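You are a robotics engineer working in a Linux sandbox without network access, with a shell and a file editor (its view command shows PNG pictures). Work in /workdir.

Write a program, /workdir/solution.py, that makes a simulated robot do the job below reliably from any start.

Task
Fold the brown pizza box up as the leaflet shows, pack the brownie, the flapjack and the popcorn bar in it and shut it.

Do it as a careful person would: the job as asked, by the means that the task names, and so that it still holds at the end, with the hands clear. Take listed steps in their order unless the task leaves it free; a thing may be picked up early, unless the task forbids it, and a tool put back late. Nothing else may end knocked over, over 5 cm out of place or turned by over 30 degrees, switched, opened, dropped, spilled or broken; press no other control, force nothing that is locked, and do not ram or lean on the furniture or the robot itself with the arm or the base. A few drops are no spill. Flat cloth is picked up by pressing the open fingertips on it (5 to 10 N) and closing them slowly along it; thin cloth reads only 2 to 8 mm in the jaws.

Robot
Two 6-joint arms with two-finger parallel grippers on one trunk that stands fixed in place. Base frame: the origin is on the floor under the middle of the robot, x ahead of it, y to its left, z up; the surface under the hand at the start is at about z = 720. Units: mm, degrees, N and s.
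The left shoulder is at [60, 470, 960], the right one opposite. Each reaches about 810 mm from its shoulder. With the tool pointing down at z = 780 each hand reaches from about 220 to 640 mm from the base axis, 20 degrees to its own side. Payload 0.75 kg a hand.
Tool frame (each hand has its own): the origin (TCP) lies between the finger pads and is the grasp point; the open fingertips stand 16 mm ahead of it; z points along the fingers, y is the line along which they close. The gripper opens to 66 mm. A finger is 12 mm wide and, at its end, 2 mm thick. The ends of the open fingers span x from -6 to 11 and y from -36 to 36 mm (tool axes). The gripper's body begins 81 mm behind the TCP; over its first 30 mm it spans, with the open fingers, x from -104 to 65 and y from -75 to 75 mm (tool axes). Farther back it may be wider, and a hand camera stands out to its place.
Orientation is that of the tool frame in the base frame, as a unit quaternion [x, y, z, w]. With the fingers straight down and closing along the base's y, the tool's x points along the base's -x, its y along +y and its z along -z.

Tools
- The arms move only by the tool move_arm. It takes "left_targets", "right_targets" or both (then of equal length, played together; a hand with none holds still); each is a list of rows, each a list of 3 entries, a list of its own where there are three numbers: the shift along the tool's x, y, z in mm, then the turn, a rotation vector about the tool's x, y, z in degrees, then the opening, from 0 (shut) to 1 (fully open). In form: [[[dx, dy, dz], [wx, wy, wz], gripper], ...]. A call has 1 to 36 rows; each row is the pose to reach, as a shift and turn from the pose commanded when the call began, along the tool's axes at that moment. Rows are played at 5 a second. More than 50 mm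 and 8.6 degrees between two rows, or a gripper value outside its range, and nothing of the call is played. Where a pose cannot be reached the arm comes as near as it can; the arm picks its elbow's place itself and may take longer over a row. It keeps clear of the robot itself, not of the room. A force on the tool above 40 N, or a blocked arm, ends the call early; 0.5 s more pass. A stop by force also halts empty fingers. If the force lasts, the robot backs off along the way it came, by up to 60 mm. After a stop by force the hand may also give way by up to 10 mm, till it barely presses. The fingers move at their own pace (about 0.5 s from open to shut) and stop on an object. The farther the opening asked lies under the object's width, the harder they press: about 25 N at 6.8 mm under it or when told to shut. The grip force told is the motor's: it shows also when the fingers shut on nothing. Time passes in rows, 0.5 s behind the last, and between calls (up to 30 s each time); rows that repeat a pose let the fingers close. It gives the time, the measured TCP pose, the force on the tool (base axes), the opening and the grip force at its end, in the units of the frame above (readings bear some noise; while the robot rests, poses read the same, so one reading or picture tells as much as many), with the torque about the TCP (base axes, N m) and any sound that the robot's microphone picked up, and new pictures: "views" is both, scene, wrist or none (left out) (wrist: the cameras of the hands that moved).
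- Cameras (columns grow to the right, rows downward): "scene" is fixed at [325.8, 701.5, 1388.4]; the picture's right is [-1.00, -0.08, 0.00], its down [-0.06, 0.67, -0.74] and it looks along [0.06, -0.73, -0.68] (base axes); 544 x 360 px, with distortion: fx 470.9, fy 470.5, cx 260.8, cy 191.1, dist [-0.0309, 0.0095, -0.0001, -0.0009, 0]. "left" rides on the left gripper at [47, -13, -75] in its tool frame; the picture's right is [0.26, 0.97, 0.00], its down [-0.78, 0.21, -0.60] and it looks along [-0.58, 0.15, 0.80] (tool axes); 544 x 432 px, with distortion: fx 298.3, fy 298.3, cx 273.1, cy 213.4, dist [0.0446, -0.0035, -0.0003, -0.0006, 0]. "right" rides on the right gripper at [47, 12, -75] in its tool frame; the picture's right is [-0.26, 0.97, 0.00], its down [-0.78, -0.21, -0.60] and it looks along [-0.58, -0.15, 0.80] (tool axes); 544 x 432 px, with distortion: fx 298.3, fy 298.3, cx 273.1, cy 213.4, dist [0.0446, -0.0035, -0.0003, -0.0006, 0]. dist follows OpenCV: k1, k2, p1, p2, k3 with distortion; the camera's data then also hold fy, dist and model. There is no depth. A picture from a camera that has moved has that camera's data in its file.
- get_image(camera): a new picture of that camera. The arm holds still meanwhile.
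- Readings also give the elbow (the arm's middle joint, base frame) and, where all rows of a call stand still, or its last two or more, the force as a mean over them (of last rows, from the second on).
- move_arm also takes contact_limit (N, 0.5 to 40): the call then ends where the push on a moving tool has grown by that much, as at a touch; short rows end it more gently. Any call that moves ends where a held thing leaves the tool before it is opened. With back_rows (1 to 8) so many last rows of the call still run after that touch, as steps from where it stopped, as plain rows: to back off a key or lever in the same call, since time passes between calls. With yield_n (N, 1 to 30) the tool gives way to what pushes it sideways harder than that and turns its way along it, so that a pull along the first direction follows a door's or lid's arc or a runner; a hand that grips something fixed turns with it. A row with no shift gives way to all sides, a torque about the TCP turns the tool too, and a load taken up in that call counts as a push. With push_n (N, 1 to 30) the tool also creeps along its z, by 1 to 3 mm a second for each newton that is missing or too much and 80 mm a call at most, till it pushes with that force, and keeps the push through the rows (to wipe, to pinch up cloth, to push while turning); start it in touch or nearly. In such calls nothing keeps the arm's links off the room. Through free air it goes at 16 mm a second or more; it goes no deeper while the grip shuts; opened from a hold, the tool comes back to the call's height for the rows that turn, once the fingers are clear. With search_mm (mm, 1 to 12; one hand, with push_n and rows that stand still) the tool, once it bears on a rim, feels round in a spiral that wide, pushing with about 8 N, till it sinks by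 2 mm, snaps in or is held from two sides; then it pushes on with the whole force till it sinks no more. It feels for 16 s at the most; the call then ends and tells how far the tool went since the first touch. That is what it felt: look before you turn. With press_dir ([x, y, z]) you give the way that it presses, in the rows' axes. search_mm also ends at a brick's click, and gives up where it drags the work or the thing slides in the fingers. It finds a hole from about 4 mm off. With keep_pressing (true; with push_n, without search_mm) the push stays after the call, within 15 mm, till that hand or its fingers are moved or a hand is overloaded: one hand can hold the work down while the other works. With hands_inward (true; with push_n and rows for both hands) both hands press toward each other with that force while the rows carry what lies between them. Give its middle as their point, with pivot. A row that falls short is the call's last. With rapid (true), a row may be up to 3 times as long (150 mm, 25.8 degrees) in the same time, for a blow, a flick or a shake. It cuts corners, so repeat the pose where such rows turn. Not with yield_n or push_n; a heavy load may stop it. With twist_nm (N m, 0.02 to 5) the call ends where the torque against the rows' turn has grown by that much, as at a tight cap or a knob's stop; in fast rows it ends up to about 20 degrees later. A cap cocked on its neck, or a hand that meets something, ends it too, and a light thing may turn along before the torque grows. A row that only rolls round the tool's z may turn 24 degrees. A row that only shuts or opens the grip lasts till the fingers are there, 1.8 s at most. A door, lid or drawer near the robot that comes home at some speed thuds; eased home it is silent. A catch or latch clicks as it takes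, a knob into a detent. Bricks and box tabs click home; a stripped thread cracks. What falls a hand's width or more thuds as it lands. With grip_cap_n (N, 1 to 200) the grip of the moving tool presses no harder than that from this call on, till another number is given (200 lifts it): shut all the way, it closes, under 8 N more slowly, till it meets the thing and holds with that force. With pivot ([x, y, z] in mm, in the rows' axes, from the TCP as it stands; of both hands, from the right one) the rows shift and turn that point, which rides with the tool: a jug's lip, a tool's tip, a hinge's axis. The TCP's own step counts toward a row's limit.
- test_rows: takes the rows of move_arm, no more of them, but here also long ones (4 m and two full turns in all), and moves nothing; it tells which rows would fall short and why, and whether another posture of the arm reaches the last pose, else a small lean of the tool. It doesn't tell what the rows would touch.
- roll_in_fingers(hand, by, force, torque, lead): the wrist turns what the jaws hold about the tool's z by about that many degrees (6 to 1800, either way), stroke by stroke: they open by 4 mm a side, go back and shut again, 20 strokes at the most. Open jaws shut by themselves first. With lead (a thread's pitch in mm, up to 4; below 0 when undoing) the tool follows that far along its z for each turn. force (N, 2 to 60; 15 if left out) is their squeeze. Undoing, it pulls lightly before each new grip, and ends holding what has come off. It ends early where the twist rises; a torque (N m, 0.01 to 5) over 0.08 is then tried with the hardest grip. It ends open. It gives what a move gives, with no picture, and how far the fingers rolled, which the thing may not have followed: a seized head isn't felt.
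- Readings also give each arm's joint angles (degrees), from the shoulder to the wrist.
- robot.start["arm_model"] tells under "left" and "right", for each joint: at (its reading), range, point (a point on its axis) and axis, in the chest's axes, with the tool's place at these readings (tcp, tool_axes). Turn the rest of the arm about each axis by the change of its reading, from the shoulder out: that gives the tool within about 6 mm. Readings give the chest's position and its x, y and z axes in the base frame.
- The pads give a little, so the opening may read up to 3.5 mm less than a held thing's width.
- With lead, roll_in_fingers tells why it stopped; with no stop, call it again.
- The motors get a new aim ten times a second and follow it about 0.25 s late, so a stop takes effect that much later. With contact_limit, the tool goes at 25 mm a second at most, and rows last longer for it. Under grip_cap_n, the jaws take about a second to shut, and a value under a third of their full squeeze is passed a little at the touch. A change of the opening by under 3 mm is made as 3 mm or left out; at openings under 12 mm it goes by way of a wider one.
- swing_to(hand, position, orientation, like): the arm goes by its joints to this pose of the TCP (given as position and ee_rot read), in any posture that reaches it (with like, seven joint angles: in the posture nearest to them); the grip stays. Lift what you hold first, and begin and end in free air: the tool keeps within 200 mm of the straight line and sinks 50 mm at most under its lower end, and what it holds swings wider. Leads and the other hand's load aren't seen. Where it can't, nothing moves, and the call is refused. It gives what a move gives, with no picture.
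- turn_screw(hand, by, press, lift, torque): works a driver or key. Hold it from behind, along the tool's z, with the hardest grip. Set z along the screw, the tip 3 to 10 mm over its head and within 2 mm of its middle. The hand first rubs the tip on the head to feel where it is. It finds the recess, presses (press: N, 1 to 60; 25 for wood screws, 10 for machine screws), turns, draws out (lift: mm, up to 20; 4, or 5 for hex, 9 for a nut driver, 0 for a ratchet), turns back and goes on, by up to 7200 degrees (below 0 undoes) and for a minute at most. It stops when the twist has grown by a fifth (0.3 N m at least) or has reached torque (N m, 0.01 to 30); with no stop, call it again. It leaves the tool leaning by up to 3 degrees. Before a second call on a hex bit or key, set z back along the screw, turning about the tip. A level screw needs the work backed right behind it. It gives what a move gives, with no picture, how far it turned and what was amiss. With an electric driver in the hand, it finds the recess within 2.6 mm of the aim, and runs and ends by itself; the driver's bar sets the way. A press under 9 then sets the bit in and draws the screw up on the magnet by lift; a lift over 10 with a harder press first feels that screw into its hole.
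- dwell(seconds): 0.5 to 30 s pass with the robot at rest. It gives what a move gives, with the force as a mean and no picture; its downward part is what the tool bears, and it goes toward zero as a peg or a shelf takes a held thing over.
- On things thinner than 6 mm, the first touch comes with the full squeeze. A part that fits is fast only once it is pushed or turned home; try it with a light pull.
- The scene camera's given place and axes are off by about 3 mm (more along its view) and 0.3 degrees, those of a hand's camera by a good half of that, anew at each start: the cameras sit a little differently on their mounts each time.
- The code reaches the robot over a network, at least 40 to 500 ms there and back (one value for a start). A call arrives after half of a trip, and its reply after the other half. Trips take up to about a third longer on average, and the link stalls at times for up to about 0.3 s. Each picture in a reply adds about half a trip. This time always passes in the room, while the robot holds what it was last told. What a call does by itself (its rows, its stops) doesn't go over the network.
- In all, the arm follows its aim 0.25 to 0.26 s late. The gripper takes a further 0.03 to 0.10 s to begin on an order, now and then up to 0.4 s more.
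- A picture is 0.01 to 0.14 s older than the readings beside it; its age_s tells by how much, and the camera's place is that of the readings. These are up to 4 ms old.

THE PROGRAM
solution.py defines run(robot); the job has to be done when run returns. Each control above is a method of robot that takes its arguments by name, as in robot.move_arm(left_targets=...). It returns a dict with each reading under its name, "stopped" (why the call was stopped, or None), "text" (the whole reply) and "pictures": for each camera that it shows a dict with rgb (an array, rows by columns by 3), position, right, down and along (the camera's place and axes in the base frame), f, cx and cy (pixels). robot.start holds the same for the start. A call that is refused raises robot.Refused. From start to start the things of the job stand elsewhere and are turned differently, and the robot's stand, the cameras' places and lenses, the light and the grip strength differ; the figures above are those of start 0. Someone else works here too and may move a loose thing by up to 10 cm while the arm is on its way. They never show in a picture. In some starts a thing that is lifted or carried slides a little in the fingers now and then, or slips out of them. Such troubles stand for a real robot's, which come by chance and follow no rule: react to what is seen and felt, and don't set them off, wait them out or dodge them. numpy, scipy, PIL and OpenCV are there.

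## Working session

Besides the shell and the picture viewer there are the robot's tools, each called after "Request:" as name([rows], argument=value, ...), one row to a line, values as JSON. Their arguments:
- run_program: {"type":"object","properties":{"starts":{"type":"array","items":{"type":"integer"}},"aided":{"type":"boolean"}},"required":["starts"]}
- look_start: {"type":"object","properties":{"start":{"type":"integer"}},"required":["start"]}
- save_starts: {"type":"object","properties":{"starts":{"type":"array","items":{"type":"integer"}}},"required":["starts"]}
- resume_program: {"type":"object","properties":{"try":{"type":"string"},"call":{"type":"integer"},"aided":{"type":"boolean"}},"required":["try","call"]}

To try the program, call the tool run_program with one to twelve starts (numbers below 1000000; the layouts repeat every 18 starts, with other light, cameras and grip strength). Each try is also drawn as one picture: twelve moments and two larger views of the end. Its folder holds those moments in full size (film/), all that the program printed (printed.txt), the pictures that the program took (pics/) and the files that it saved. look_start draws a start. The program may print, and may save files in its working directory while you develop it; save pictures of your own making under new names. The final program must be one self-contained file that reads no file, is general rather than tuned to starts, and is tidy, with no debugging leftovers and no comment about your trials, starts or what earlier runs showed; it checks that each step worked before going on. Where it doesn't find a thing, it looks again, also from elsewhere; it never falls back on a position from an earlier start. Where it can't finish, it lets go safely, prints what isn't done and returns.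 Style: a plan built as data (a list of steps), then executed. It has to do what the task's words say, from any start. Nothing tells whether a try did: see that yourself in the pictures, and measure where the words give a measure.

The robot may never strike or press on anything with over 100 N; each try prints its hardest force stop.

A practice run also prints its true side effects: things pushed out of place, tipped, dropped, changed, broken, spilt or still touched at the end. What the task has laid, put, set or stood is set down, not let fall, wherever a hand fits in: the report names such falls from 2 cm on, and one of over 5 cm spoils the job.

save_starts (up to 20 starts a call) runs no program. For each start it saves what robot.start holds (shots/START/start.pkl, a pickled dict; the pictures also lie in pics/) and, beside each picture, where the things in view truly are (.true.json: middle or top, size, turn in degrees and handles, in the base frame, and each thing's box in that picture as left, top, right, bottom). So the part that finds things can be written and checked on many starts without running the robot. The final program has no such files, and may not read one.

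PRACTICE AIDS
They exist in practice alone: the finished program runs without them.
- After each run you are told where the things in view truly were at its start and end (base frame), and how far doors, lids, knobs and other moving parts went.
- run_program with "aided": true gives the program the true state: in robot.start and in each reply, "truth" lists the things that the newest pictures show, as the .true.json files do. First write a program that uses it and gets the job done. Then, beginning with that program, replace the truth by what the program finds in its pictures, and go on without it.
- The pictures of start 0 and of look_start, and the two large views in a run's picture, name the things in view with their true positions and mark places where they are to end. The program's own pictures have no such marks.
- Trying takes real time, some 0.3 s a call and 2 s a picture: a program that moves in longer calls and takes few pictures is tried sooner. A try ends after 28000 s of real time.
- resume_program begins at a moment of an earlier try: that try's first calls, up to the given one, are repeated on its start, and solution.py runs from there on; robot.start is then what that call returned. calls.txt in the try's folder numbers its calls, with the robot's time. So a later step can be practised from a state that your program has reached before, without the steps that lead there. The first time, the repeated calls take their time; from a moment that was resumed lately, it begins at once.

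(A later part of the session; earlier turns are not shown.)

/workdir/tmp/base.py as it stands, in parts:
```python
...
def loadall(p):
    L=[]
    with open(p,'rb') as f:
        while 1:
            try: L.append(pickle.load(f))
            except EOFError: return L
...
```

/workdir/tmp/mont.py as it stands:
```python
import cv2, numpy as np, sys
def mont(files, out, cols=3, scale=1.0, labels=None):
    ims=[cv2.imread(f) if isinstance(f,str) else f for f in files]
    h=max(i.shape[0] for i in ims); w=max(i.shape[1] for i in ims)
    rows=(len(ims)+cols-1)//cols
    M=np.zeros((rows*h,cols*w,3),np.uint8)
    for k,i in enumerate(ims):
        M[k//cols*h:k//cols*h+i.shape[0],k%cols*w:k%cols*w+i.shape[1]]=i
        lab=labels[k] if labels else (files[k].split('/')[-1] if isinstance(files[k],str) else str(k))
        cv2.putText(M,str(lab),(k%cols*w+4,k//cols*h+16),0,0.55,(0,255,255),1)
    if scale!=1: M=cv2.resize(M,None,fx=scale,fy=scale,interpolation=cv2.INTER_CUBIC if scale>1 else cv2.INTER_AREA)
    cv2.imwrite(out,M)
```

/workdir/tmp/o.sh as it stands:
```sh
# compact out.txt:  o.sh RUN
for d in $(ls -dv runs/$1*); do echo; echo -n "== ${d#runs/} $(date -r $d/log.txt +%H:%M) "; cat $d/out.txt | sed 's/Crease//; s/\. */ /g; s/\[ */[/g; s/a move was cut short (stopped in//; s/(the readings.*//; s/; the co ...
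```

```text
truly, at the start (base frame, mm): brown pizza box middle [298.0, 31.0, 721.0], turned 148.0 degrees; brownie middle [232.0, 301.0, 736.0], turned -74.0 degrees; brown pizza box inside top [297.0, 30.0, 723.0], turned 148.0 degrees; flapjack middle [300.0, 318.0, 736.0], turned -78.0 degrees; popcorn bar middle [368.0, 335.0, 736.0], turned -75.0 degrees; brown pizza box right side middle [204.0, 90.0, 721.0], turned to 0.0 degrees (shut 90.0, open 0.0); brown pizza box front wall middle [360.0, 130.0, 721.0], turned to -0.0 degrees (shut 90.0, open 0.0); brown pizza box back wall middle [236.0, -67.0, 721.0], turned to -0.0 degrees (shut 90.0, open 0.0); brown pizza box left side middle [392.0, -28.0, 721.0], turned to -0.0 degrees (shut 90.0, open 0.0); brown pizza box right front ear middle [267.0, 190.0, 721.0], turned to -0.0 degrees (shut 90.0, open 0.0); brown pizza box wall top middle [375.0, 153.0, 721.0], turned to -0.0 degrees (shut 90.0, open 0.0); brown pizza box inner wall middle [389.0, 177.0, 721.0], turned to -0.0 degrees (shut 90.0, open 0.0); small baking tray middle [300.0, 318.0, 723.0], turned -76.0 degrees; brown pizza box left front ear middle [455.0, 72.0, 721.0], turned to -0.0 degrees (shut 90.0, open 0.0); brown pizza box left back ear middle [331.0, -126.0, 721.0], turned to 0.0 degrees (shut 90.0, open 0.0); brown pizza box lid middle [177.0, -161.0, 721.0], turned to -0.0 degrees (shut 90.0, open 0.0)
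truly, at the end (base frame, mm): brown pizza box middle [326.0, -23.0, 722.0], turned 164.0 degrees; brownie middle [230.0, 304.0, 736.0], turned -75.0 degrees; brown pizza box inside top [325.0, -25.0, 723.0], turned 164.0 degrees; flapjack middle [299.0, 320.0, 736.0], turned -79.0 degrees; popcorn bar middle [367.0, 335.0, 736.0], turned -76.0 degrees; brown pizza box back wall middle [293.0, -135.0, 722.0], turned to -0.0 degrees (shut 90.0, open 0.0); brown pizza box left side middle [431.0, -54.0, 729.0], turned to 17.5 degrees (shut 90.0, open 0.0); brown pizza box left back ear middle [399.0, -165.0, 729.0], turned to 0.3 degrees (shut 90.0, open 0.0); brown pizza box left front ear middle [464.0, 59.0, 729.0], turned to 0.4 degrees (shut 90.0, open 0.0); brown pizza box inner wall middle [373.0, 141.0, 722.0], turned to 0.0 degrees (shut 90.0, open 0.0); brown pizza box right side middle [219.0, 8.0, 722.0], turned to 0.3 degrees (shut 90.0, open 0.0); brown pizza box right back ear middle [187.0, -104.0, 722.0], turned to 0.2 degrees (shut 90.0, open 0.0); brown pizza box wall top middle [366.0, 115.0, 722.0], turned to -0.0 degrees (shut 90.0, open 0.0); brown pizza box front wall middle [358.0, 88.0, 722.0], turned to 0.2 degrees (shut 90.0, open 0.0); brown pizza box lid middle [262.0, -242.0, 721.0], turned to 0.0 degrees (shut 90.0, open 0.0); brown pizza box left lid wing middle [359.0, -273.0, 722.0], turned to 0.2 degrees (shut 90.0, open 0.0)
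truly, parts that move: brown pizza box right side turns from 90 (shut) to 0 (open) degrees: 0 at the start, 0 to 0.3 on the way, 0.3 at the end; brown pizza box front wall turns from 90 (shut) to 0 (open) degrees: -0 at the start, -0 to 0.3 on the way, 0.2 at the end; brown pizza box back wall turns from 90 (shut) to 0 (open) degrees: -0 at the start, -0 to 0.1 on the way, -0 at the end; brown pizza box left side turns from 90 (shut) to 0 (open) degrees: -0 at the start, -0 to 45.2 on the way, 17.5 at the end; brown pizza box right front ear turns from 90 (shut) to 0 (open) degrees: -0 at the start, -0 to -0 on the way, -0 at the end; brown pizza box wall top turns from 90 (shut) to 0 (open) degrees: -0 at the start, -0 to -0 on the way, -0 at the end; brown pizza box inner wall turns from 90 (shut) to 0 (open) degrees: -0 at the start, -0 to -0 on the way, 0 at the end; brown pizza box left front ear turns from 90 (shut) to 0 (open) degrees: -0 at the start, -0 to 0.4 on the way, 0.4 at the end
FAILED 0

start 64: the program ran to its end; ended at 1235 s after 460 calls; force stops 0; side effects: none; picture: runs/034_start64/film.png
truly, at the start (base frame, mm): brown pizza box middle [418.0, -117.0, 721.0], turned 167.0 degrees; brownie middle [455.0, 348.0, 736.0], turned -121.0 degrees; brown pizza box inside top [418.0, -118.0, 723.0], turned 167.0 degrees; flapjack middle [514.0, 310.0, 736.0], turned -125.0 degrees; popcorn bar middle [573.0, 272.0, 736.0], turned -122.0 degrees; brown pizza box right side middle [310.0, -92.0, 721.0], turned to 0.0 degrees (shut 90.0, open 0.0); brown pizza box right front ear middle [337.0, 23.0, 721.0], turned to -0.0 degrees (shut 90.0, open 0.0); brown pizza box front wall middle [445.0, -3.0, 721.0], turned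 to -0.0 degrees (shut 90.0, open 0.0); brown pizza box wall top middle [451.0, 24.0, 721.0], turned to -0.0 degrees (shut 90.0, open 0.0); brown pizza box right back ear middle [284.0, -204.0, 721.0], turned to 0.0 degrees (shut 90.0, open 0.0); small baking tray middle [514.0, 310.0, 723.0], turned -123.0 degrees; brown pizza box inner wall middle [457.0, 51.0, 721.0], turned to 0.0 degrees (shut 90.0, open 0.0); brown pizza box back wall middle [392.0, -230.0, 721.0], turned to -0.0 degrees (shut 90.0, open 0.0); brown pizza box left side middle [527.0, -142.0, 721.0], turned to 0.0 degrees (shut 90.0, open 0.0); brown pizza box left front ear middle [553.0, -27.0, 721.0], turned to -0.0 degrees (shut 90.0, open 0.0); brown pizza box left back ear middle [501.0, -254.0, 721.0], turned to 0.0 degrees (shut 90.0, open 0.0)
truly, at the end (base frame, mm): brown pizza box wall top middle [410.0, 38.0, 771.0], turned to 86.6 degrees (shut 90.0, open 0.0); brown pizza box lid flap middle [410.0, 30.0, 754.0], turned to 88.1 degrees (shut 90.0, open 0.0); brown pizza box front wall middle [410.0, 42.0, 746.0], turned to 89.4 degrees (shut 90.0, open 0.0); brown pizza box inner wall middle [410.0, 35.0, 747.0], turned to 92.6 degrees (shut 90.0, open 0.0); brown pizza box lid middle [408.0, -57.0, 772.0], turned to 91.3 degrees (shut 90.0, open 0.0); brown pizza box left lid wing middle [489.0, -55.0, 753.0], turned to 93.2 degrees (shut 90.0, open 0.0); brown pizza box right lid wing middle [327.0, -53.0, 753.0], turned to 92.4 degrees (shut 90.0, open 0.0); brown pizza box left side middle [494.0, -51.0, 746.0], turned to 91.3 degrees (shut 90.0, open 0.0); brown pizza box right side middle [322.0, -49.0, 746.0], turned to 89.6 degrees (shut 90.0, open 0.0); brown pizza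 box back wall middle [407.0, -143.0, 746.0], turned to 87.4 degrees (shut 90.0, open 0.0); small baking tray middle [514.0, 310.0, 723.0], turned -123.0 degrees; leaflet middle [750.0, -72.0, 853.0], turned -98.0 degrees
truly, parts that move: brown pizza box right side turns from 90 (shut) to 0 (open) degrees: 0 at the start, 0 to 147.2 on the way, 89.6 at the end; brown pizza box right front ear turns from 90 (shut) to 0 (open) degrees: -0 at the start, -29.7 to 171.8 on the way, 89.6 at the end; brown pizza box front wall turns from 90 (shut) to 0 (open) degrees: -0 at the start, -1 to 90.5 on the way, 89.4 at the end; brown pizza box wall top turns from 90 (shut) to 0 (open) degrees: -0 at the start, -0 to 97.8 on the way, 86.6 at the end; brown pizza box right back ear turns from 90 (shut) to 0 (open) degrees: 0 at the start, -29.7 to 171 on the way, 90.1 at the end; brown pizza box inner wall turns from 90 (shut) to 0 (open) degrees: 0 at the start, -1.4 to 109.9 on the way, 92.6 at the end; brown pizza box back wall turns from 90 (shut) to 0 (open) degrees: -0 at the start, -0.2 to 90.6 on the way, 87.4 at the end; brown pizza box left side turns from 90 (shut) to 0 (open) degrees: 0 at the start, 0 to 147 on the way, 91.3 at the end

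start 65: the program ran to its end; ended at 1354 s after 497 calls; force stops 0; side effects: none; picture: runs/034_start65/film.png
truly, at the start (base frame, mm): brown pizza box middle [345.0, -84.0, 721.0], turned 170.0 degrees; brownie middle [389.0, 250.0, 736.0], turned -56.0 degrees; brown pizza box inside top [345.0, -86.0, 723.0], turned 170.0 degrees; flapjack middle [449.0, 287.0, 736.0], turned -60.0 degrees; popcorn bar middle [508.0, 325.0, 736.0], turned -57.0 degrees; brown pizza box front wall middle [365.0, 30.0, 721.0], turned to -0.0 degrees (shut 90.0, open 0.0); brown pizza box wall top middle [370.0, 58.0, 721.0], turned to -0.0 degrees (shut 90.0, open 0.0); brown pizza box right side middle [236.0, -66.0, 721.0], turned to 0.0 degrees (shut 90.0, open 0.0); brown pizza box inner wall middle [374.0, 85.0, 721.0], turned to 0.0 degrees (shut 90.0, open 0.0); brown pizza box right front ear middle [256.0, 50.0, 721.0], turned to -0.0 degrees (shut 90.0, open 0.0); brown pizza box left side middle [455.0, -103.0, 721.0], turned to 0.0 degrees (shut 90.0, open 0.0); brown pizza box left front ear middle [475.0, 13.0, 721.0], turned to -0.0 degrees (shut 90.0, open 0.0); brown pizza box back wall middle [326.0, -199.0, 721.0], turned to -0.0 degrees (shut 90.0, open 0.0); brown pizza box right back ear middle [216.0, -180.0, 721.0], turned to 0.0 degrees (shut 90.0, open 0.0); small baking tray middle [449.0, 287.0, 723.0], turned -58.0 degrees; brown pizza box left back ear middle [435.0, -217.0, 721.0], turned to 0.0 degrees (shut 90.0, open 0.0)
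truly, at the end (base frame, mm): brown pizza box inside top [423.0, -27.0, 723.0], turned 179.0 degrees; brown pizza box wall top middle [425.0, 63.0, 771.0], turned to 89.6 degrees (shut 90.0, open 0.0); brown pizza box lid flap middle [425.0, 55.0, 752.0], turned to 87.5 degrees (shut 90.0, open 0.0); brown pizza box front wall middle [425.0, 67.0, 746.0], turned to 89.4 degrees (shut 90.0, open 0.0); brown pizza box inner wall middle [425.0, 60.0, 746.0], turned to 89.6 degrees (shut 90.0, open 0.0); brown pizza box lid middle [423.0, -32.0, 771.0], turned to 92.1 degrees (shut 90.0, open 0.0); brown pizza box left lid wing middle [504.0, -31.0, 752.0], turned to 94.0 degrees (shut 90.0, open 0.0); brown pizza box right lid wing middle [342.0, -27.0, 752.0], turned to 92.3 degrees (shut 90.0, open 0.0); brown pizza box left side middle [509.0, -27.0, 746.0], turned to 91.4 degrees (shut 90.0, open 0.0); brown pizza box right side middle [337.0, -23.0, 746.0], turned to 89.7 degrees (shut 90.0, open 0.0); brown pizza box back wall middle [421.0, -118.0, 746.0], turned to 87.4 degrees (shut 90.0, open 0.0); small baking tray middle [449.0, 287.0, 723.0], turned -58.0 degrees; leaflet middle [704.0, -103.0, 853.0], turned -92.0 degrees
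truly, parts that move: brown pizza box front wall turns from 90 (shut) to 0 (open) degrees: -0 at the start, -0.1 to 90.5 on the way, 89.4 at the end; brown pizza box wall top turns from 90 (shut) to 0 (open) degrees: -0 at the start, -0 to 98.4 on the way, 89.6 at the end; brown pizza box right side turns from 90 (shut) to 0 (open) degrees: 0 at the start, 0 to 150.7 on the way, 89.7 at the end; brown pizza box inner wall turns from 90 (shut) to 0 (open) degrees: 0 at the start, 0 to 109.8 on the way, 89.6 at the end; brown pizza box right front ear turns from 90 (shut) to 0 (open) degrees: -0 at the start, -44.3 to 159.3 on the way, 89.6 at the end; brown pizza box left side turns from 90 (shut) to 0 (open) degrees: 0 at the start, 0 to 158.5 on the way, 91.4 at the end; brown pizza box left front ear turns from 90 (shut) to 0 (open) degrees: -0 at the start, -70.9 to 163 on the way, 89.6 at the end; brown pizza box back wall turns from 90 (shut) to 0 (open) degrees: -0 at the start, -0.6 to 90.6 on the way, 87.4 at the end

start 69: the program ran to its end; ended at 1632 s after 630 calls; force stops 0; side effects: none; picture: runs/034_start69/film.png
truly, at the start (base frame, mm): brown pizza box middle [306.0, -102.0, 721.0], turned -173.0 degrees; brownie middle [410.0, 308.0, 736.0], turned -156.0 degrees; brown pizza box inside top [306.0, -104.0, 723.0], turned -173.0 degrees; flapjack middle [436.0, 244.0, 736.0], turned -160.0 degrees; popcorn bar middle [462.0, 179.0, 736.0], turned -157.0 degrees; brown pizza box front wall middle [292.0, 13.0, 721.0], turned to -0.0 degrees (shut 90.0, open 0.0); brown pizza box left side middle [416.0, -88.0, 721.0], turned to 0.0 degrees (shut 90.0, open 0.0); brown pizza box left front ear middle [402.0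, 28.0, 721.0], turned to -0.0 degrees (shut 90.0, open 0.0); brown pizza box wall top middle [288.0, 41.0, 721.0], turned to -0.0 degrees (shut 90.0, open 0.0); brown pizza box inner wall middle [285.0, 68.0, 721.0], turned to 0.0 degrees (shut 90.0, open 0.0); small baking tray middle [436.0, 244.0, 723.0], turned -158.0 degrees; brown pizza box back wall middle [320.0, -217.0, 721.0], turned to -0.0 degrees (shut 90.0, open 0.0); brown pizza box left back ear middle [430.0, -203.0, 721.0], turned to 0.0 degrees (shut 90.0, open 0.0); leaflet middle [649.0, -147.0, 853.0], turned -82.0 degrees; brown pizza box lid middle [334.0, -328.0, 721.0], turned to 0.0 degrees (shut 90.0, open 0.0); brown pizza box left lid wing middle [434.0, -318.0, 721.0], turned to 0.0 degrees (shut 90.0, open 0.0)
truly, at the end (base frame, mm): brown pizza box inside top [430.0, -45.0, 723.0], turned 180.0 degrees; brown pizza box wall top middle [430.0, 46.0, 771.0], turned to 89.0 degrees (shut 90.0, open 0.0); brown pizza box lid flap middle [430.0, 37.0, 752.0], turned to 87.5 degrees (shut 90.0, open 0.0); brown pizza box front wall middle [430.0, 49.0, 746.0], turned to 89.4 degrees (shut 90.0, open 0.0); brown pizza box inner wall middle [430.0, 42.0, 746.0], turned to 90.1 degrees (shut 90.0, open 0.0); brown pizza box lid middle [430.0, -50.0, 771.0], turned to 92.1 degrees (shut 90.0, open 0.0); brown pizza box left lid wing middle [512.0, -47.0, 752.0], turned to 90.3 degrees (shut 90.0, open 0.0); brown pizza box right lid wing middle [349.0, -46.0, 752.0], turned to 94.1 degrees (shut 90.0, open 0.0); brown pizza box left side middle [516.0, -43.0, 746.0], turned to 91.4 degrees (shut 90.0, open 0.0); brown pizza box right side middle [343.0, -43.0, 746.0], turned to 89.8 degrees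 (shut 90.0, open 0.0); brown pizza box back wall middle [429.0, -136.0, 746.0], turned to 87.4 degrees (shut 90.0, open 0.0); small baking tray middle [436.0, 243.0, 723.0], turned -158.0 degrees; leaflet middle [649.0, -147.0, 853.0], turned -82.0 degrees
truly, parts that move: brown pizza box front wall turns from 90 (shut) to 0 (open) degrees: -0 at the start, -1.7 to 90.6 on the way, 89.4 at the end; brown pizza box left side turns from 90 (shut) to 0 (open) degrees: 0 at the start, 0 to 160 on the way, 91.4 at the end; brown pizza box left front ear turns from 90 (shut) to 0 (open) degrees: -0 at the start, -75.8 to 167.3 on the way, 89.6 at the end; brown pizza box wall top turns from 90 (shut) to 0 (open) degrees: -0 at the start, -0.1 to 98.3 on the way, 89 at the end; brown pizza box inner wall turns from 90 (shut) to 0 (open) degrees: 0 at the start, -2.1 to 108.4 on the way, 90.1 at the end; brown pizza box back wall turns from 90 (shut) to 0 (open) degrees: -0 at the start, -0.1 to 90.6 on the way, 87.4 at the end; brown pizza box left back ear turns from 90 (shut) to 0 (open) degrees: 0 at the start, -75.7 to 172 on the way, 90.3 at the end; brown pizza box lid turns from 90 (shut) to 0 (open) degrees: 0 at the start, -1.6 to 92.7 on the way, 92.1 at the end

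start 70: the program ran to its end; ended at 1491 s after 606 calls; force stops 0; side effects: none; picture: runs/034_start70/film.png
truly, at the start (base frame, mm): brown pizza box middle [494.0, -207.0, 721.0], turned 172.0 degrees; brownie middle [539.0, 196.0, 736.0], turned -118.0 degrees; brown pizza box inside top [494.0, -209.0, 723.0], turned 172.0 degrees; flapjack middle [600.0, 161.0, 736.0], turned -122.0 degrees; popcorn bar middle [661.0, 126.0, 736.0], turned -119.0 degrees; brown pizza box right side middle [384.0, -191.0, 721.0], turned to 0.0 degrees (shut 90.0, open 0.0); brown pizza box right front ear middle [402.0, -74.0, 721.0], turned to -0.0 degrees (shut 90.0, open 0.0); brown pizza box front wall middle [511.0, -92.0, 721.0], turned to -0.0 degrees (shut 90.0, open 0.0); brown pizza box right back ear middle [367.0, -305.0, 721.0], turned to 0.0 degrees (shut 90.0, open 0.0); brown pizza box wall top middle [515.0, -64.0, 721.0], turned to -0.0 degrees (shut 90.0, open 0.0); brown pizza box inner wall middle [519.0, -37.0, 721.0], turned to 0.0 degrees (shut 90.0, open 0.0); brown pizza box back wall middle [477.0, -322.0, 721.0], turned to -0.0 degrees (shut 90.0, open 0.0); wooden tray middle [600.0, 647.0, 737.0], turned -90.0 degrees; brown pizza box left side middle [604.0, -223.0, 721.0], turned to 0.0 degrees (shut 90.0, open 0.0); brown pizza box left front ear middle [621.0, -107.0, 721.0], turned to -0.0 degrees (shut 90.0, open 0.0); brown pizza box right lid wing middle [360.0, -420.0, 721.0], turned to 0.0 degrees (shut 90.0, open 0.0)
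truly, at the end (base frame, mm): brown pizza box inside top [438.0, -42.0, 723.0], turned 171.0 degrees; brown pizza box wall top middle [452.0, 47.0, 771.0], turned to 86.4 degrees (shut 90.0, open 0.0); brown pizza box lid flap middle [450.0, 39.0, 751.0], turned to 87.2 degrees (shut 90.0, open 0.0); brown pizza box front wall middle [452.0, 50.0, 746.0], turned to 89.4 degrees (shut 90.0, open 0.0); brown pizza box inner wall middle [451.0, 43.0, 747.0], turned to 92.8 degrees (shut 90.0, open 0.0); brown pizza box lid middle [437.0, -47.0, 771.0], turned to 92.5 degrees (shut 90.0, open 0.0); brown pizza box right lid wing middle [357.0, -32.0, 751.0], turned to 93.6 degrees (shut 90.0, open 0.0); brown pizza box left lid wing middle [517.0, -56.0, 752.0], turned to 94.2 degrees (shut 90.0, open 0.0); brown pizza box right side middle [353.0, -27.0, 746.0], turned to 91.2 degrees (shut 90.0, open 0.0); brown pizza box left side middle [523.0, -54.0, 746.0], turned to 91.4 degrees (shut 90.0, open 0.0); brown pizza box back wall middle [424.0, -132.0, 746.0], turned to 87.5 degrees (shut 90.0, open 0.0); small baking tray middle [600.0, 161.0, 723.0], turned -120.0 degrees; leaflet middle [765.0, -208.0, 853.0], turned -83.0 degrees
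truly, parts that move: brown pizza box right side turns from 90 (shut) to 0 (open) degrees: 0 at the start, 0 to 153.3 on the way, 91.2 at the end; brown pizza box right front ear turns from 90 (shut) to 0 (open) degrees: -0 at the start, -53.8 to 158 on the way, 89.6 at the end; brown pizza box front wall turns from 90 (shut) to 0 (open) degrees: -0 at the start, -1 to 90.5 on the way, 89.4 at the end; brown pizza box right back ear turns from 90 (shut) to 0 (open) degrees: 0 at the start, -53.8 to 172 on the way, 90.1 at the end; brown pizza box wall top turns from 90 (shut) to 0 (open) degrees: -0 at the start, -0 to 97.8 on the way, 86.4 at the end; brown pizza box inner wall turns from 90 (shut) to 0 (open) degrees: 0 at the start, -1.6 to 110 on the way, 92.8 at the end; brown pizza box back wall turns from 90 (shut) to 0 (open) degrees: -0 at the start, -0.3 to 90.6 on the way, 87.5 at the end; brown pizza box left side turns from 90 (shut) to 0 (open) degrees: 0 at the start, 0 to 158.7 on the way, 91.4 at the end

start 71: the program ran to its end; ended at 1677 s after 696 calls; force stops 2, the hardest at 48 N; side effects: none; picture: runs/034_start71/film.png
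truly, at the start (base frame, mm): brown pizza box middle [374.0, -255.0, 721.0], turned -164.0 degrees; brownie middle [400.0, 74.0, 736.0], turned -45.0 degrees; brown pizza box inside top [374.0, -257.0, 723.0], turned -164.0 degrees; flapjack middle [451.0, 122.0, 736.0], turned -49.0 degrees; popcorn bar middle [502.0, 170.0, 736.0], turned -46.0 degrees; brown pizza box left back ear middle [512.0, -337.0, 721.0], turned to 0.0 degrees (shut 90.0, open 0.0); brown pizza box back wall middle [405.0, -367.0, 721.0], turned to -0.0 degrees (shut 90.0, open 0.0); brown pizza box left side middle [481.0, -225.0, 721.0], turned to 0.0 degrees (shut 90.0, open 0.0); brown pizza box left lid wing middle [533.0, -450.0, 721.0], turned to 0.0 degrees (shut 90.0, open 0.0); brown pizza box lid middle [435.0, -474.0, 721.0], turned to 0.0 degrees (shut 90.0, open 0.0); leaflet middle [707.0, -334.0, 853.0], turned -86.0 degrees; brown pizza box right back ear middle [298.0, -397.0, 721.0], turned to 0.0 degrees (shut 90.0, open 0.0); brown pizza box right side middle [267.0, -285.0, 721.0], turned to 0.0 degrees (shut 90.0, open 0.0); brown pizza box left front ear middle [449.0, -112.0, 721.0], turned to -0.0 degrees (shut 90.0, open 0.0); brown pizza box front wall middle [342.0, -143.0, 721.0], turned to -0.0 degrees (shut 90.0, open 0.0); small baking tray middle [451.0, 122.0, 723.0], turned -47.0 degrees
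truly, at the end (base frame, mm): brown pizza box inside top [343.0, -89.0, 723.0], turned 162.0 degrees; brown pizza box wall top middle [371.0, -3.0, 771.0], turned to 88.4 degrees (shut 90.0, open 0.0); brown pizza box front wall middle [372.0, 0.0, 746.0], turned to 89.4 degrees (shut 90.0, open 0.0); brown pizza box inner wall middle [370.0, -7.0, 747.0], turned to 90.7 degrees (shut 90.0, open 0.0); brown pizza box lid flap middle [368.0, -11.0, 746.0], turned to 85.8 degrees (shut 90.0, open 0.0); brown pizza box lid middle [341.0, -94.0, 768.0], turned to 94.0 degrees (shut 90.0, open 0.0); small baking tray middle [455.0, 129.0, 723.0], turned -45.0 degrees; brown pizza box left lid wing middle [418.0, -117.0, 749.0], turned to 93.5 degrees (shut 90.0, open 0.0); brown pizza box left side middle [425.0, -114.0, 746.0], turned to 91.5 degrees (shut 90.0, open 0.0); brown pizza box right lid wing middle [265.0, -66.0, 749.0], turned to 93.9 degrees (shut 90.0, open 0.0); brown pizza box right side middle [261.0, -60.0, 746.0], turned to 90.3 degrees (shut 90.0, open 0.0); brown pizza box back wall middle [314.0, -175.0, 746.0], turned to 87.5 degrees (shut 90.0, open 0.0)
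truly, parts that move: brown pizza box left back ear turns from 90 (shut) to 0 (open) degrees: 0 at the start, -74 to 172 on the way, 89.8 at the end; brown pizza box back wall turns from 90 (shut) to 0 (open) degrees: -0 at the start, -0.7 to 90.6 on the way, 87.5 at the end; brown pizza box left side turns from 90 (shut) to 0 (open) degrees: 0 at the start, 0 to 159.5 on the way, 91.5 at the end; brown pizza box left lid wing turns from 90 (shut) to 0 (open) degrees: 0 at the start, -0.6 to 172 on the way, 93.5 at the end; brown pizza box lid turns from 90 (shut) to 0 (open) degrees: 0 at the start, -1.5 to 94 on the way, 94 at the end; brown pizza box right back ear turns from 90 (shut) to 0 (open) degrees: 0 at the start, -55.2 to 171.5 on the way, 89.5 at the end; brown pizza box right side turns from 90 (shut) to 0 (open) degrees: 0 at the start, 0 to 153.7 on the way, 90.3 at the end; brown pizza box left front ear turns from 90 (shut) to 0 (open) degrees: -0 at the start, -74.1 to 160.9 on the way, 89.6 at the end
```

```bash
cd /workdir; bash tmp/o.sh 034
```

```text
== 034_start55 02:02  #0 FS=6|FS=20|FS=81|FS=95 FFE=-45/-42 FBE=-42 #1 Carry [381 -129 188 ]|||103 ! row 1 (right hand): at 40 N|NS=18|NS=93 NFE=-19/-36 NBE=-36 #2 FS=93 FBE=89 #3 NBE=89 #4 FFE=90 #5 Carry [386 -114 183 ]|Ear|NFE=84 #6 Carry [346 -129 194 ]||top=2||||Carry [343 -126 194 ]||FFE=95|FFE=95/88|top=7/11 FFE=95/98|Carry [286 -88 176 ]||FFE=96/87|Lock front=89 top=90/80 inner=89/99 NFE=82/90|Square top=90 inner=89 #7 |||FFE=85/90||FW=11/6|FW=23|FW=30/35|FW=72|FW=93 #8 Carry [379 -49 182 ]||||NW=13/6|NW=23|NW=59/64|NW=93 #9 flap=29/22|flap=53/61|flap=79/84 #10 Prise lid=9/-2|Lid back=31 lid=0 flap=83 #11 Pack [-0 53 ] #12 Pack [-3 6 ] #13 633 ! the jaws do not hold the popcorn bar|bar 645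 30 False [450 292 8 174 5] [0 0 0 ] 0 08|bar 649 30 False [420 9 283 2 171 7] [0 0 0 ] 0 51|Pack [12 -40 ] #14 Shut back=86 lid=86/92 flap=95/88|END t1752 cpu132|
== 034_start56 01:48  #0 FS=8|FS=21/24|FS=88 FFE=-10 FBE=-1/-11 #1 Carry [378 -70 170 ]||NS=19|NS=88 NFE=-14 NBE=-15 #2 Carry [369 -51 175 ]|Ear|FBE=93 #3 NBE=92 #4 FFE=90 #5 Carry [392 -10 170 ]|Ear|NFE=85 #6 top=9|top=13|Lock front=89 top=89/81 inner=89/98 NFE=87|Square top=89 inner=89 FFE=94/90 #7 FW=7/4|Carry [367 -48 175 ]||FW=22|FW=32/35|FW=70|FW=94 #8 Carry [374 -45 181 ]||NW=21|NW=63|NW=93 #9 LOST@60/36|flap=28/22|flap=48/59|flap=59/68|flap=77/84 #10 Prise back=9/-0 NBE=94|Lid back=29 #11 Pack [-2 52 ] #12 Pack [0 7 ] #13 Pack [11 -40 ] #14 Shut front=98/89 back=87 lid=89/92 flap=85 NBE=94/90|END t1292 cpu109|
== 034_start57 01:52  #0 Swivel [324 -98 170 ]|FS=14/16|FS=89 FFE=-2/-15 FBE=3/-15 #1 Carry [382 -93 170 ]||FFE=-15|Carry [381 -89 170 ]||||Carry [383 -91 170 ]||NS=9|NS=21|NS=87 NFE=-14 NBE=-16 #2 Carry [374 -91 181 ]|Ear|FBE=92 #3 NBE=92 #4 FFE=90 #5 NFE=84 #6 Carry [337 -51 188 ]||top=6|top=11|Lock front=89 top=89/82 inner=89/97 NS=89 NFE=88|Square top=90 inner=90 #7 FW=13/10|FW=26|FW=57/60|FW=88|FW=98 #8 Carry [366 -48 183 ]||NW=9/0|||LOST@70/36|front=98/89 NW=22/14 FBE=90/93|NW=19/30|NW=61|NW=91 #9 flap=17/23|flap=39/44|flap=67/73|flap=77/81 #10 Prise front=91 lid=7/-2|Lid back=30 lid=1 #11 Pack [1 54 ] #12 Pack [1 8 ] #13 Pack [-10 -41 ] #14 Shut back=90 lid=88/92 flap=83/87 FBE=83/93|END t1391 cpu117|
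== 034_start58 01:51  #0 FS=4|FS=13/16|Drag [374 -160 192 ]|Side|FS=91/87 FFE=-13 FBE=-13 #1 Carry [383 -168 182 ]|||NS=20|NS=89 NFE=-21 NBE=-2/-22 #2 Carry [362 -150 194 ]|Ear|FBE=92 #3 Carry [383 -150 170 ]|Ear|NBE=91 #4 Carry [373 -151 194 ]|Ear|FFE=87/84 #5 Carry [395 -170 183 ]|Ear|NFE=86 #6 top=1/4|top=4/7|top=6/10 FFE=84/81|top=11/14|Carry [339 -134 170 ]|Lock|Lock front=89 top=89/80 inner=89/99 NFE=85/90 FFE=81/90|Square top=89 inner=90 #7 ||FW=11|FW=30/27|FW=55|FW=89|FW=96 #8 Carry [372 -72 182 ]||NW=8/1|NW=23|NW=62|NW=94 #9 front=95/89 flap=22|428 ! row 19 (right hand): at 40 N|flap=61/69|flap=77/81 #10 Carry [382 -68 181 ]|Prise|Prise back=14/0|Lid back=29 #11 Pack [1 49 ] #12 Pack [3 5 ] #13 Pack [4 -41 ] #14 Shut back=88 lid=85/92 flap=84/87 FBE=86/92|END t1377 cpu124|
== 034_start59 01:55  #0 Drag [276 -153 201 ]||FS=8|Drag [277 -149 202 ]||FS=19|FS=95 FFE=-44 FBE=-42 #1 Carry [394 -150 176 ]||NS=19|Carry [384 -153 176 ]|Side|NS=87 NFE=-9/-13 NBE=-13 #2 Carry [288 -149 194 ]|Ear|FS=96/92 FBE=93 #3 Carry [377 -171 178 ]|Ear|NBE=92 #4 Carry [322 -167 188 ]|Ear|FFE=88 #5 Carry [379 -170 177 ]|Ear|NFE=86 #6 top=1/5|top=7/11||top=17/20|Carry [288 -150 164 ]|Lock|Lock front=90 top=89/80 inner=88/99|Square top=90 inner=89 #7 |||FW=9/6|FW=30/26|350 ! row 16 (right hand): at 40 N|FW=72|Carry [370 -74 170 ]||FW=93 #8 Carry [368 -63 181 ]||NW=22/26 FBE=97/93|NW=71|NW=94 #9 431 ! row 2 (right hand): at 43 N|flap=52/61|flap=78/84 #10 Prise back=13/-0|Lid back=29 #11 Pack [-0 50 ] #12 Pack [-0 2 ] #13 Pack [-8 -42 ] #14 Shut back=89 lid=87/92 flap=87|END t1571 cpu125|
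== 034_start60 01:52  #0 FS=6|FS=14/17|FS=96 FFE=-42 FBE=-41 #1 Carry [385 -68 188 ]||NS=6|NS=20|Carry [375 -69 188 ]|Side|NS=86 NFE=-11 NBE=-10/-13 #2 FS=92 FBE=93 #3 NBE=86 #4 FFE=86 #5 NFE=90 #6 Carry [370 -30 183 ]||top=7|top=12/9|Lock front=89 top=89/80 inner=89/99 FFE=82/90|Square top=89/86 inner=89/93 #7 |||Carry [385 -49 176 ]||FW=9|FW=24|FW=54/57|FW=83|FW=97 #8 Carry [373 -48 181 ]||NW=21/24|NW=29/32|NW=64|NW=92 #9 Carry [377 -51 181 ]||flap=32/24|LOST@73/3|flap=48/59|flap=66/70|flap=80/82 #10 Prise lid=13/-1 FFE=96/90|Lid back=32 lid=6 #11 Pack [-1 49 ] #12 Pack [-1 5 ] #13 500 ! the jaws do not hold the popcorn bar|bar 512 30 False [260 4 336 3 107 8] [0 0 0 ] 0 08|Pack [68 -393 ]|Pack [2 -41 ] #14 Shut back=88 lid=88/92 flap=84/87|END t1432 cpu119|
== 034_start61 01:20 LOST@0/10|LOST@1/10|LOST@6/0 1 #0 Drag [308 11 147 ]|Swivel [308 11 147 ]|44 ! the left arm does not reach|61 ! the left hand finds no free way|61 ! the left hand finds no free way|Drag [328 -5 164 ]||||Drag [328 -27 165 ]||FS=3|FS=17|130 ! the left hand finds no free way|135 ! the left hand finds no free way|140 ! the left hand finds no free way|145 ! the left hand finds no free way|150 ! the left hand finds no free way|155 ! the left hand finds no free way|160 ! the left hand finds no free way|165 ! the left hand finds no free way|170 ! the left hand finds no free way|FAILED 0 every try has failed|END t313 cpu70|
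== 034_start64 01:47  #0 FS=14|FS=88 FFE=3/-13 FBE=-13 #1 NS=18 FFE=-13|NS=88 NFE=-29/-14 NBE=-14 #2 Carry [374 -49 182 ]|Ear|FBE=93 #3 NBE=92 #4 NFE=-24/-14 FFE=85 #5 NFE=92 #6 top=-0/4|top=1/7|top=8|top=12|Lock front=89 top=89/80 inner=89/99 FFE=83/90|Square top=89 inner=90 #7 NFE=101/90 FW=7/3|FW=22|FW=30/33|FW=68|FW=94 #8 Carry [375 -54 181 ]||NFE=97/90|NFE=87 NW=19/24|NW=64|NW=92 #9 flap=22|flap=59/68|flap=78/85 #10 Prise back=14/0|Lid back=28 #11 Pack [-0 48 ] #12 Pack [0 3 ] #13 Pack [4 -41 ] #14 Shut back=89 lid=86/91 flap=85/88|END t1234 cpu88|
== 034_start65 01:51  #0 FS=12/15|FS=94 FFE=-39 FBE=-38 #1 Carry [385 -68 182 ]|||Carry [386 -73 182 ]||NS=19|NS=89 NFE=-17/-22 NBE=-23 #2 FBE=92 #3 NBE=94 #4 FFE=89 #5 NFE=86 #6 Carry [350 -48 177 ]||top=10|Lock front=89 top=89/81 inner=89/98 NFE=88|Square top=89 inner=89 NFE=95/90 #7 FW=8/3|FW=22|FW=33/39|FW=74|FW=95 #8 Carry [371 -50 182 ]|||NFE=84/90|||NW=21|NW=63|NW=92 #9 flap=27/23|flap=54/58|flap=80 #10 Prise back=12/-0|Lid back=23/29 #11 Pack [-1 48 ] #12 Pack [-4 4 ] #13 Pack [-8 -45 ] #14 Shut back=90 lid=84/92 flap=83/88 NBE=94/90|END t1353 cpu98|
== 034_start69 01:58  #0 |FS=10/13|FS=21|FS=85|FS=97 FFE=-39/-42 FBE=2/-42 #1 Carry [387 -110 182 ]||NS=5|NS=23/20|NS=92 NFE=-2/-33 NBE=-33 #2 FS=92 FBE=92 #3 NBE=92 #4 FFE=91 #5 NFE=85 #6 Carry [325 -52 195 ]||top=6||||||FFE=94|Carry [337 -107 199 ]||top=10 FFE=90|top=13|Carry [337 -54 202 ]|Lock|Lock front=89 top=90/81 inner=89/98 NFE=83/90|Square top=90 inner=89 #7 Carry [375 -53 183 ]||inner=84/90 FW=9/1||FW=24/18|FW=31|FW=61|FW=90 #8 NW=19/25|NW=63|NW=93 #9 flap=10/0|flap=25/22|flap=50/59|flap=63/67|flap=77/82 #10 Prise back=14|Lid back=29 #11 Pack [1 49 ] #12 Pack [4 5 ] #13 Pack NFE=94/90 [2 -42 ] #14 Shut back=89 lid=84/92 flap=83/88 NBE=84/90 FS=87/91|END t1631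 cpu117|
== 034_start70 01:55  #0 FS=5|Drag [426 -126 179 ]||FS=18/21|FS=84|FS=95 FBE=3/-39 #1 NS=19 FFE=6/-39|NS=91 NFE=-20/-28 NBE=-2/-28 #2 Carry [406 -71 194 ] FFE=-3/-39|FFE=-3/-39|FBE=89/94 #3 NBE=89/93 #4 FFE=90 #5 NFE=87 #6 Carry [404 -16 201 ]||top=4||||||Carry [404 -14 205 ]|||||Lock front=89 top=89/81 inner=89/98 NFE=87|Square top=89 inner=89 #7 Carry [405 -54 177 ]|||FW=18|FW=25/29|FW=54/57|FW=81|FW=95 #8 NW=23|NW=57|NW=93 #9 flap=16/23|flap=45|flap=62|flap=78 #10 Prise back=12|Lid back=28 #11 Pack [2 53 ] #12 Pack [-1 3 ] #13 bar 551 30 False [656 8 127 8 -119 5] [0 0 0 ] 0 00|bar 558 30 False [625 6 140 9 -116 6] [0 0 0 ] 0 06|Nudge|bar 562 30 False [625 139 6 -116 6] [0 0 0 ] 0 49|Pack [1 -39 ] #14 Shut back=88 lid=85/92 flap=82/87|END t1491 cpu108|
== 034_start71 01:59  #0 |FS=17|Drag [347 -217 195 ]|Side|FS=85|FS=95 FFE=-41 FBE=-15/-41 #1 Carry [384 -229 175 ]|||NS=18|Carry [337 -186 206 ]|Side|NS=90 NFE=-19/-28 NBE=-28 #2 FS=93 FBE=91 #3 Carry [374 -235 177 ] NFE=-26|NFE=-26|NBE=91 #4 Carry [337 -191 205 ]|Ear|FFE=87 #5 Carry [398 -233 159 ]|Ear|Carry [396 -231 159 ]|Ear|NFE=79|Ear #6 top=6|top=10/14|Lock|Lock|Carry [347 -113 212 ]|Lock|Lock front=89 top=91/80 inner=89/99 NFE=78/90 FFE=84/90|Square top=92/89 inner=89 #7 Carry [364 -115 158 ]||||344 ! row 19 (right hand): at 41 N|FW=26/29|FW=28/33|FW=53/58|FW=79|400 ! a move was cut short ()|Carry [409 -126 152 ]||FW=94 #8 Carry [394 -127 187 ]||||NW=9/5|NW=21|NW=25/30|Carry [395 -132 189 ]||NW=59/62|NW=84|NW=95 #9 flap=31/23|flap=53/57|Carry [382 -130 182 ]||flap=80 #10 Prise back=13|Lid back=24/30 lid=6/-1 #11 Carry [340 -93 161 ]|Pack [-1 -173 ]|bar 616 30 False [396 8 71 1 -46 7] [0 0 0 ] 0 18|Pack [10 55 ] #12 bar 634 30 False [447 7 119 1 -46 7] [0 0 0 ] 0 20|Pack [2 4 ] #13 bar 652 30 False [498 7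 167 1 -46 7] [0 0 0 ] 0 20|Pack [6 -42 ] #14 Shut back=89 lid=84/94 flap=82/86|END t1677 cpu150|
```

```bash
cd /workdir && cat tmp/l.sh; bash tmp/l.sh 034_start55 626 668 | cut -c1-200; ls runs/034_start55 | grep -E "_6[2-6][0-9]_" | tr '\n' ' '; python3 - <<'E'
exec(open('/workdir/tmp/base.py').read())
for r in loadall('/workdir/runs/034_start55/log.pkl'):
    if 622<=r['n']<=668:
        t=[x for x in r.get('truth') or [] if 'popc' in x['name']]
        print(r['n'],r.get('left_position'),r.get('left_grip_width'),r.get('left_gripper_force'),[(x['centre'],x['yaw'],x.get('tilt')) for x in t if r['pictures']])
E
```

```text
# compact log: l.sh RUN FROMCALL TOCALL [drop-regex]
awk -v a=$2 -v b=$3 '$1+0>=a && $1+0<=b && $4=="mov"' runs/$1/log.txt | sed -E "s/(${4:-zzz})=[-0-9]* ?//g; s/TRUE \[[^]]*\] [0-9.]* //; s/ s[0-9]+ mov / /; s/ t[0-9]+ / /; s/'stops so far[^']*',? ?//; s/!! \[\]//; s/the force on the tool.*/FORCE/; s/\. / /g; s/\.\]/]/g; s/\[ +/[/g; s/ T-?[0-9.]+//; s/ t0 / /; s/ +/ /g" | cut -c1-170
628 l5: e[1.2 -1 -2.8] F[3 -8 3] g31.9/4.6 
629 l5: e[-1.9 2.5 3.4] F[-1 -0 2] g31.9/4.7 
630 l15: e[0.9 -0.5 -3 ] F[-0 -0 -5] g65.9/0.0 
634 l35: e[-3.4 1.8 5.3] F[-9 3 -3] g65.9/0.1 
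636 l4: e[-1 -0.1 1.5] F[7 -3 2] g55.9/0.0 
637 l4: e[-3.7 0.7 6.9] F[8 -3 12] g55.7/0.1 
638 l9: e[-6.4 5.7 6.2] F[-0 2 9] g12.5/4.0 
639 l1: e[-4.4 0.9 2 ] F[-8 6 -5] g0.0/0.0 
640 l12: e[-0.4 -1.6 0.3] F[-1 1 -4] g66.0/0.1 
641 r5: e[3.8 1.3 1.4] F[1 -0 1] g66.0/0.1 
646 l8: e[0.9 -0.9 0.2] F[-7 3 -0] g66.0/0.0 
648 l30: e[-0.7 1.4 -1.2] F[7 -4 2] g66.0/0.1 
650 l32: e[-0.6 -0.4 2.2] F[-6 3 -1] g66.0/0.1 
652 l32: e[1.1 1.5 -2.8] F[7 -4 1] g66.0/0.1 
653 l4: e[3.2 -0.8 -0.9] F[6 -2 2] g55.4/0.1 
654 l4: e[1.1 -1.8 -1.8] F[7 -3 3] g55.4/0.1 
655 l9: e[-0.6 -1.8 -2 ] F[3 -1 3] g32.5/3.1 
656 l1: e[-1.7 -1.3 0.2] F[-5 3 -5] g32.5/3.5 
657 l22: e[-0.6 -0.5 -0.8] F[10 -13 1] g32.5/3.0 
660 l5: e[0.3 -2.9 -2.9] F[5 -7 2] g32.5/3.6 
661 l5: e[-0.3 -0.4 -2.5] F[5 -8 3] g32.5/3.9 
662 l14: e[1.8 -0.8 -2.7] F[-1 -0 -5] g66.0/0.0 
666 l36: e[-2.7 3.3 0.8] F[-9 7 -3] g66.0/0.1 
667 l20: e[-3.7 3.6 5.3] F[-9 5 -4] g66.0/0.1 
668 r34: e[-2.5 0.9 -7.4] F[6 2 0] g66.0/0.1 
left_626_s12.jpg left_631_s12.jpg left_633_s12.jpg left_635_s13.jpg left_642_s13.jpg left_645_s13.jpg left_647_s13.jpg left_649_s13.jpg left_651_s13.jpg left_658_s13.jpg left_663_s13.jpg left_665_s13.jpg left_669_s14.jpg right_627_s12.jpg right_643_s13.jpg right_659_s13.jpg scene_632_s12.jpg scene_644_s13.jpg scene_664_s13.jpg 622 [441.0, 217.3, 747.7] 32.0 4.5 []
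623 [438.5, 218.9, 753.3] 31.9 4.0 []
624 [408.9, -17.6, 806.8] 31.9 4.2 []
625 [405.8, -26.6, 807.6] 31.9 4.1 []
626 None None None [([438.0, 290.0, 736.0], -6.0, 0)]
627 None None None [([438.0, 290.0, 736.0], -6.0, 0)]
628 [406.2, -25.5, 761.4] 31.9 4.6 []
629 [409.5, -28.8, 747.6] 31.9 4.7 []
630 [385.2, -26.4, 839.5] 65.9 0.0 []
631 None None None [([438.0, 290.0, 736.0], -6.0, 0)]
632 None None None [([438.0, 290.0, 736.0], -6.0, 0)]
633 None None None [([438.0, 290.0, 736.0], -6.0, 0)]
634 [444.5, 288.1, 835.2] 65.9 0.1 []
635 None None None [([438.0, 290.0, 736.0], -6.0, 0)]
636 [449.1, 289.3, 776.4] 55.9 0.0 []
637 [451.9, 288.8, 756.7] 55.7 0.1 []
638 [454.6, 283.9, 755.9] 12.5 4.0 []
639 [452.5, 288.5, 761.8] 0.0 0.0 []
640 [448.3, 290.3, 850.1] 66.0 0.1 []
641 [448.6, 290.1, 850.6] 66.0 0.0 []
642 None None None [([425.0, 277.0, 734.0], -8.0, 0)]
643 None None None [([425.0, 277.0, 734.0], -8.0, 0)]
644 None None None [([425.0, 277.0, 734.0], -8.0, 0)]
645 None None None [([425.0, 277.0, 734.0], -8.0, 0)]
646 [357.1, 321.7, 940.7] 66.0 0.0 []
647 None None None [([425.0, 277.0, 734.0], -8.0, 0)]
648 [417.0, 278.0, 828.7] 66.0 0.1 []
649 None None None [([425.0, 277.0, 734.0], -8.0, 0)]
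650 [329.4, 311.7, 942.7] 66.0 0.1 []
651 None None None [([425.0, 277.0, 734.0], -8.0, 0)]
652 [415.3, 277.9, 827.2] 66.0 0.1 []
653 [417.6, 279.3, 774.0] 55.4 0.1 []
654 [419.9, 280.6, 748.0] 55.4 0.1 []
655 [421.5, 280.6, 747.8] 32.5 3.1 []
656 [422.5, 280.0, 760.0] 32.5 3.5 []
657 [415.2, 18.4, 816.4] 32.5 3.0 []
658 None None None [([421.0, 17.0, 803.0], 1.0, 0)]
659 None None None [([421.0, 17.0, 803.0], 1.0, 0)]
660 [413.9, 20.5, 766.3] 32.5 3.6 []
661 [414.6, 18.0, 746.6] 32.5 3.9 []
662 [412.3, 18.3, 841.8] 66.0 0.0 []
663 None None None [([419.0, 16.0, 733.0], 0.0, 0)]
664 None None None [([419.0, 16.0, 733.0], 0.0, 0)]
665 None None None [([419.0, 16.0, 733.0], 0.0, 0)]
666 [406.3, 41.5, 862.4] 66.0 0.1 []
667 [425.5, 90.1, 877.1] 66.0 0.1 []
668 [425.6, 90.8, 877.8] 66.0 0.0 []
```

```bash
cd /workdir && sed -n 60,110p src/p4b_things.py; for s in 55 60 71 70; do echo == $s; grep -E "^(== )?bar " runs/034_start$s/log.txt | cut -c1-90; done; python3 tmp/v.py 034_start55 'left_635*,left_642*' 2 1
```

```text
TRAY = Pattern(rim(TRAY_RIM) + [line for shift in ON_TRAY.values() for line in rim(BAR_TOP + shift)],
               [(partial(View.likeness, colour=BAR_COLOURS[name], spread=0.1), BAR_SPOTS[[0, 3, 4, 7]] + shift)
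                for name, shift in ON_TRAY.items()])
PAGE = on_leaflet((-210, -4), (210, -4), (210, 305), (-210, 305))
DRAWINGS = [*product((-152, -51, 48, 152), (138, 220)), (-154, 52), (-26, 48), (126, 44)]
LEAFLET = Pattern(rim(PAGE) + [on_leaflet((-203, up), (203, up)) for up in (94, 183, 273)]
                  + [on_leaflet((across, 94), (across, 273)) for across in (-102, 0, 102)],
                  [(View.browner, np.array([on_leaflet(middle, np.add(middle, beside)) for middle in DRAWINGS
                                            for beside in product((-46, 46), (-28, 28))]))])


def placed(points, place):
    return vec(*place[:2], TABLE_Z) + points @ turn(Z, place[2]).T


class Bar:
    """A bar's frame: the origin in the middle of its foot, the first axis along it."""

    def __init__(self, place, usual_colour, views):
        """Learns the bar's colour from these views."""
        self.put(place)
        pixels = [view.project(placed(BAR_SPOTS, place)) for view in views]
        colours = np.vstack([view.sample(view.colours, at / 2)[view.sample(view.clear, at) > 0]
                             for view, at in zip(views, pixels)] + [usual_colour])
        self.likeness = partial(View.likeness, colour=tuple(np.median(colours, 0)), spread=0.1)
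        self.pattern = Pattern(rim(BAR_TOP), [(self.likeness, BAR_SPOTS)])

    def put(self, place):
        self.place, self.origin, self.axes = place, placed(BAR_FOOT * Z, place), turn(Z, place[2])
        self.top = placed(BAR_TOP, place)

    def to_base(self, point):
        return self.origin + np.asarray(point, float) @ self.axes.T

    def sureness(self, view, place):
        return (self.pattern.outline_support(view, place)
                * min(0.5 + self.likeness(view, placed(BAR_SPOTS, place)).mean(), 1))

    def locate(self, view, reach, sure):
        """Finds the bar within `reach` mm of where it was; tells whether it did."""
        found = [(self.sureness(view, place), score, place)
                 for place, score in self.pattern.find([view], self.place, reach, 90)]
        sureness, _, place = max(found, key=lambda item: item[0] + item[1] / 2)
        if sureness > sure:
            self.put(place)
        return sureness > sure


== 55
bar 602 30 True [420.4 156.   -7.5] [ 1.8 -0.8  2.9] 0.99
bar 616 30 True [422.5 -74.3   5.8] [ 0.2  3.8 -7.1] 0.71
bar 619 30 True [429.5 225.5  -7.5] [ 0.8 -0.8 -1.1] 1.00
bar 633 30 True [423.6 -27.4   1.3] [ 1.   3.  -1.8] 0.93
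bar 635 30 True [438.6 294.9  -7.5] [ 6.8 -1.2  1.5] 0.79
== bar 645 30 False [450.  292.8 174.5] [0. 0. 0.] 0.08
bar 647 170 True [450.  292.8 174.5] [-29.1  -9.5  -2.9] 1.00
== bar 649 30 False [420.9 283.2 171.7] [0. 0. 0.] 0.51
bar 651 170 True [420.9 283.2 171.7] [ 4.4 -1.3  0. ] 0.99
bar 665 30 True [422.   21.5   0.6] [-12.7  -0.2   0.3] 0.50
== 60
bar 470 30 True [392.8 375.5 105.9] [ 3.  -2.2  2.6] 0.93
bar 483 30 True [390.1 -90.3   6.1] [ 0.7  4.8 -6. ] 0.73
bar 486 30 True [325.5 356.4 105.9] [ 4.2 -3.  -1.8] 1.00
bar 500 30 True [391.1 -44.1   0.9] [-1.5  2.  -0.5] 0.93
bar 502 30 True [258.1 337.2 105.9] [ 3.  -2.3  1.8] 1.00
== bar 512 30 False [260.4 336.3 107.8] [0. 0. 0.] 0.08
bar 514 170 True [260.4 336.3 107.8] [55.4  7.7 -7.6] 1.00
bar 516 30 True [315.8 344.  100.2] [-1.  10.5  1.8] 0.82
bar 518 30 True [314.8 354.5 102.1] [ 2.2 -9.   0. ] 0.73
bar 531 30 True [ 387.2    5.7 -179.4] [-0.2 -3.  -0.8] 0.76
== 71
== bar 616 30 False [396.8  71.1 -46.7] [0. 0. 0.] 0.18
bar 618 170 True [396.8  71.1 -46.7] [ 5.7 -1.3  4. ] 0.97
bar 632 30 True [ 323.  -147.6  169.4] [-9.2  5.  -9.4] 0.56
== bar 634 30 False [447.7 119.1 -46.7] [0. 0. 0.] 0.20
bar 636 170 True [447.7 119.1 -46.7] [2.6 1.8 0. ] 0.99
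bar 650 30 True [337.3 -97.2 163.5] [ 1.2  0.  -4.2] 0.75
== bar 652 30 False [498.7 167.1 -46.7] [0. 0. 0.] 0.20
bar 654 170 True [498.7 167.1 -46.7] [2.6 3.3 2.4] 0.98
bar 668 30 True [352.  -51.7 160.4] [-1.2  1.2  0.3] 0.64
== 70
bar 520 30 True [ 535.   196.7 -119.5] [-0.8 -0.8  2.3] 0.94
bar 533 30 True [423.2 -96.1  -0.7] [ -1.2   3.  -10.2] 0.93
bar 535 30 True [ 595.9  162.3 -119.5] [-0.8  0.7 -2.3] 0.93
bar 548 30 True [432.1 -45.8  -6.3] [ 0.   2.  -1.8] 0.79
== bar 551 30 False [ 656.8  127.8 -119.5] [0. 0. 0.] 0.00
bar 553 170 True [ 656.8  127.8 -119.5] [ 0.  -2.6  2.9] 0.92
== bar 558 30 False [ 625.6  140.9 -116.6] [0. 0. 0.] 0.06
bar 560 170 True [ 625.6  140.9 -116.6] [-0.5 -1.3  0. ] 0.99
== bar 562 30 False [ 625.   139.6 -116.6] [0. 0. 0.] 0.49
bar 564 170 True [ 625.   139.6 -116.6] [-0.5 -1.3  0. ] 0.99
bar 578 30 True [438.5  -3.3 171.5] [-1.   0.7 -1.1] 0.69
```

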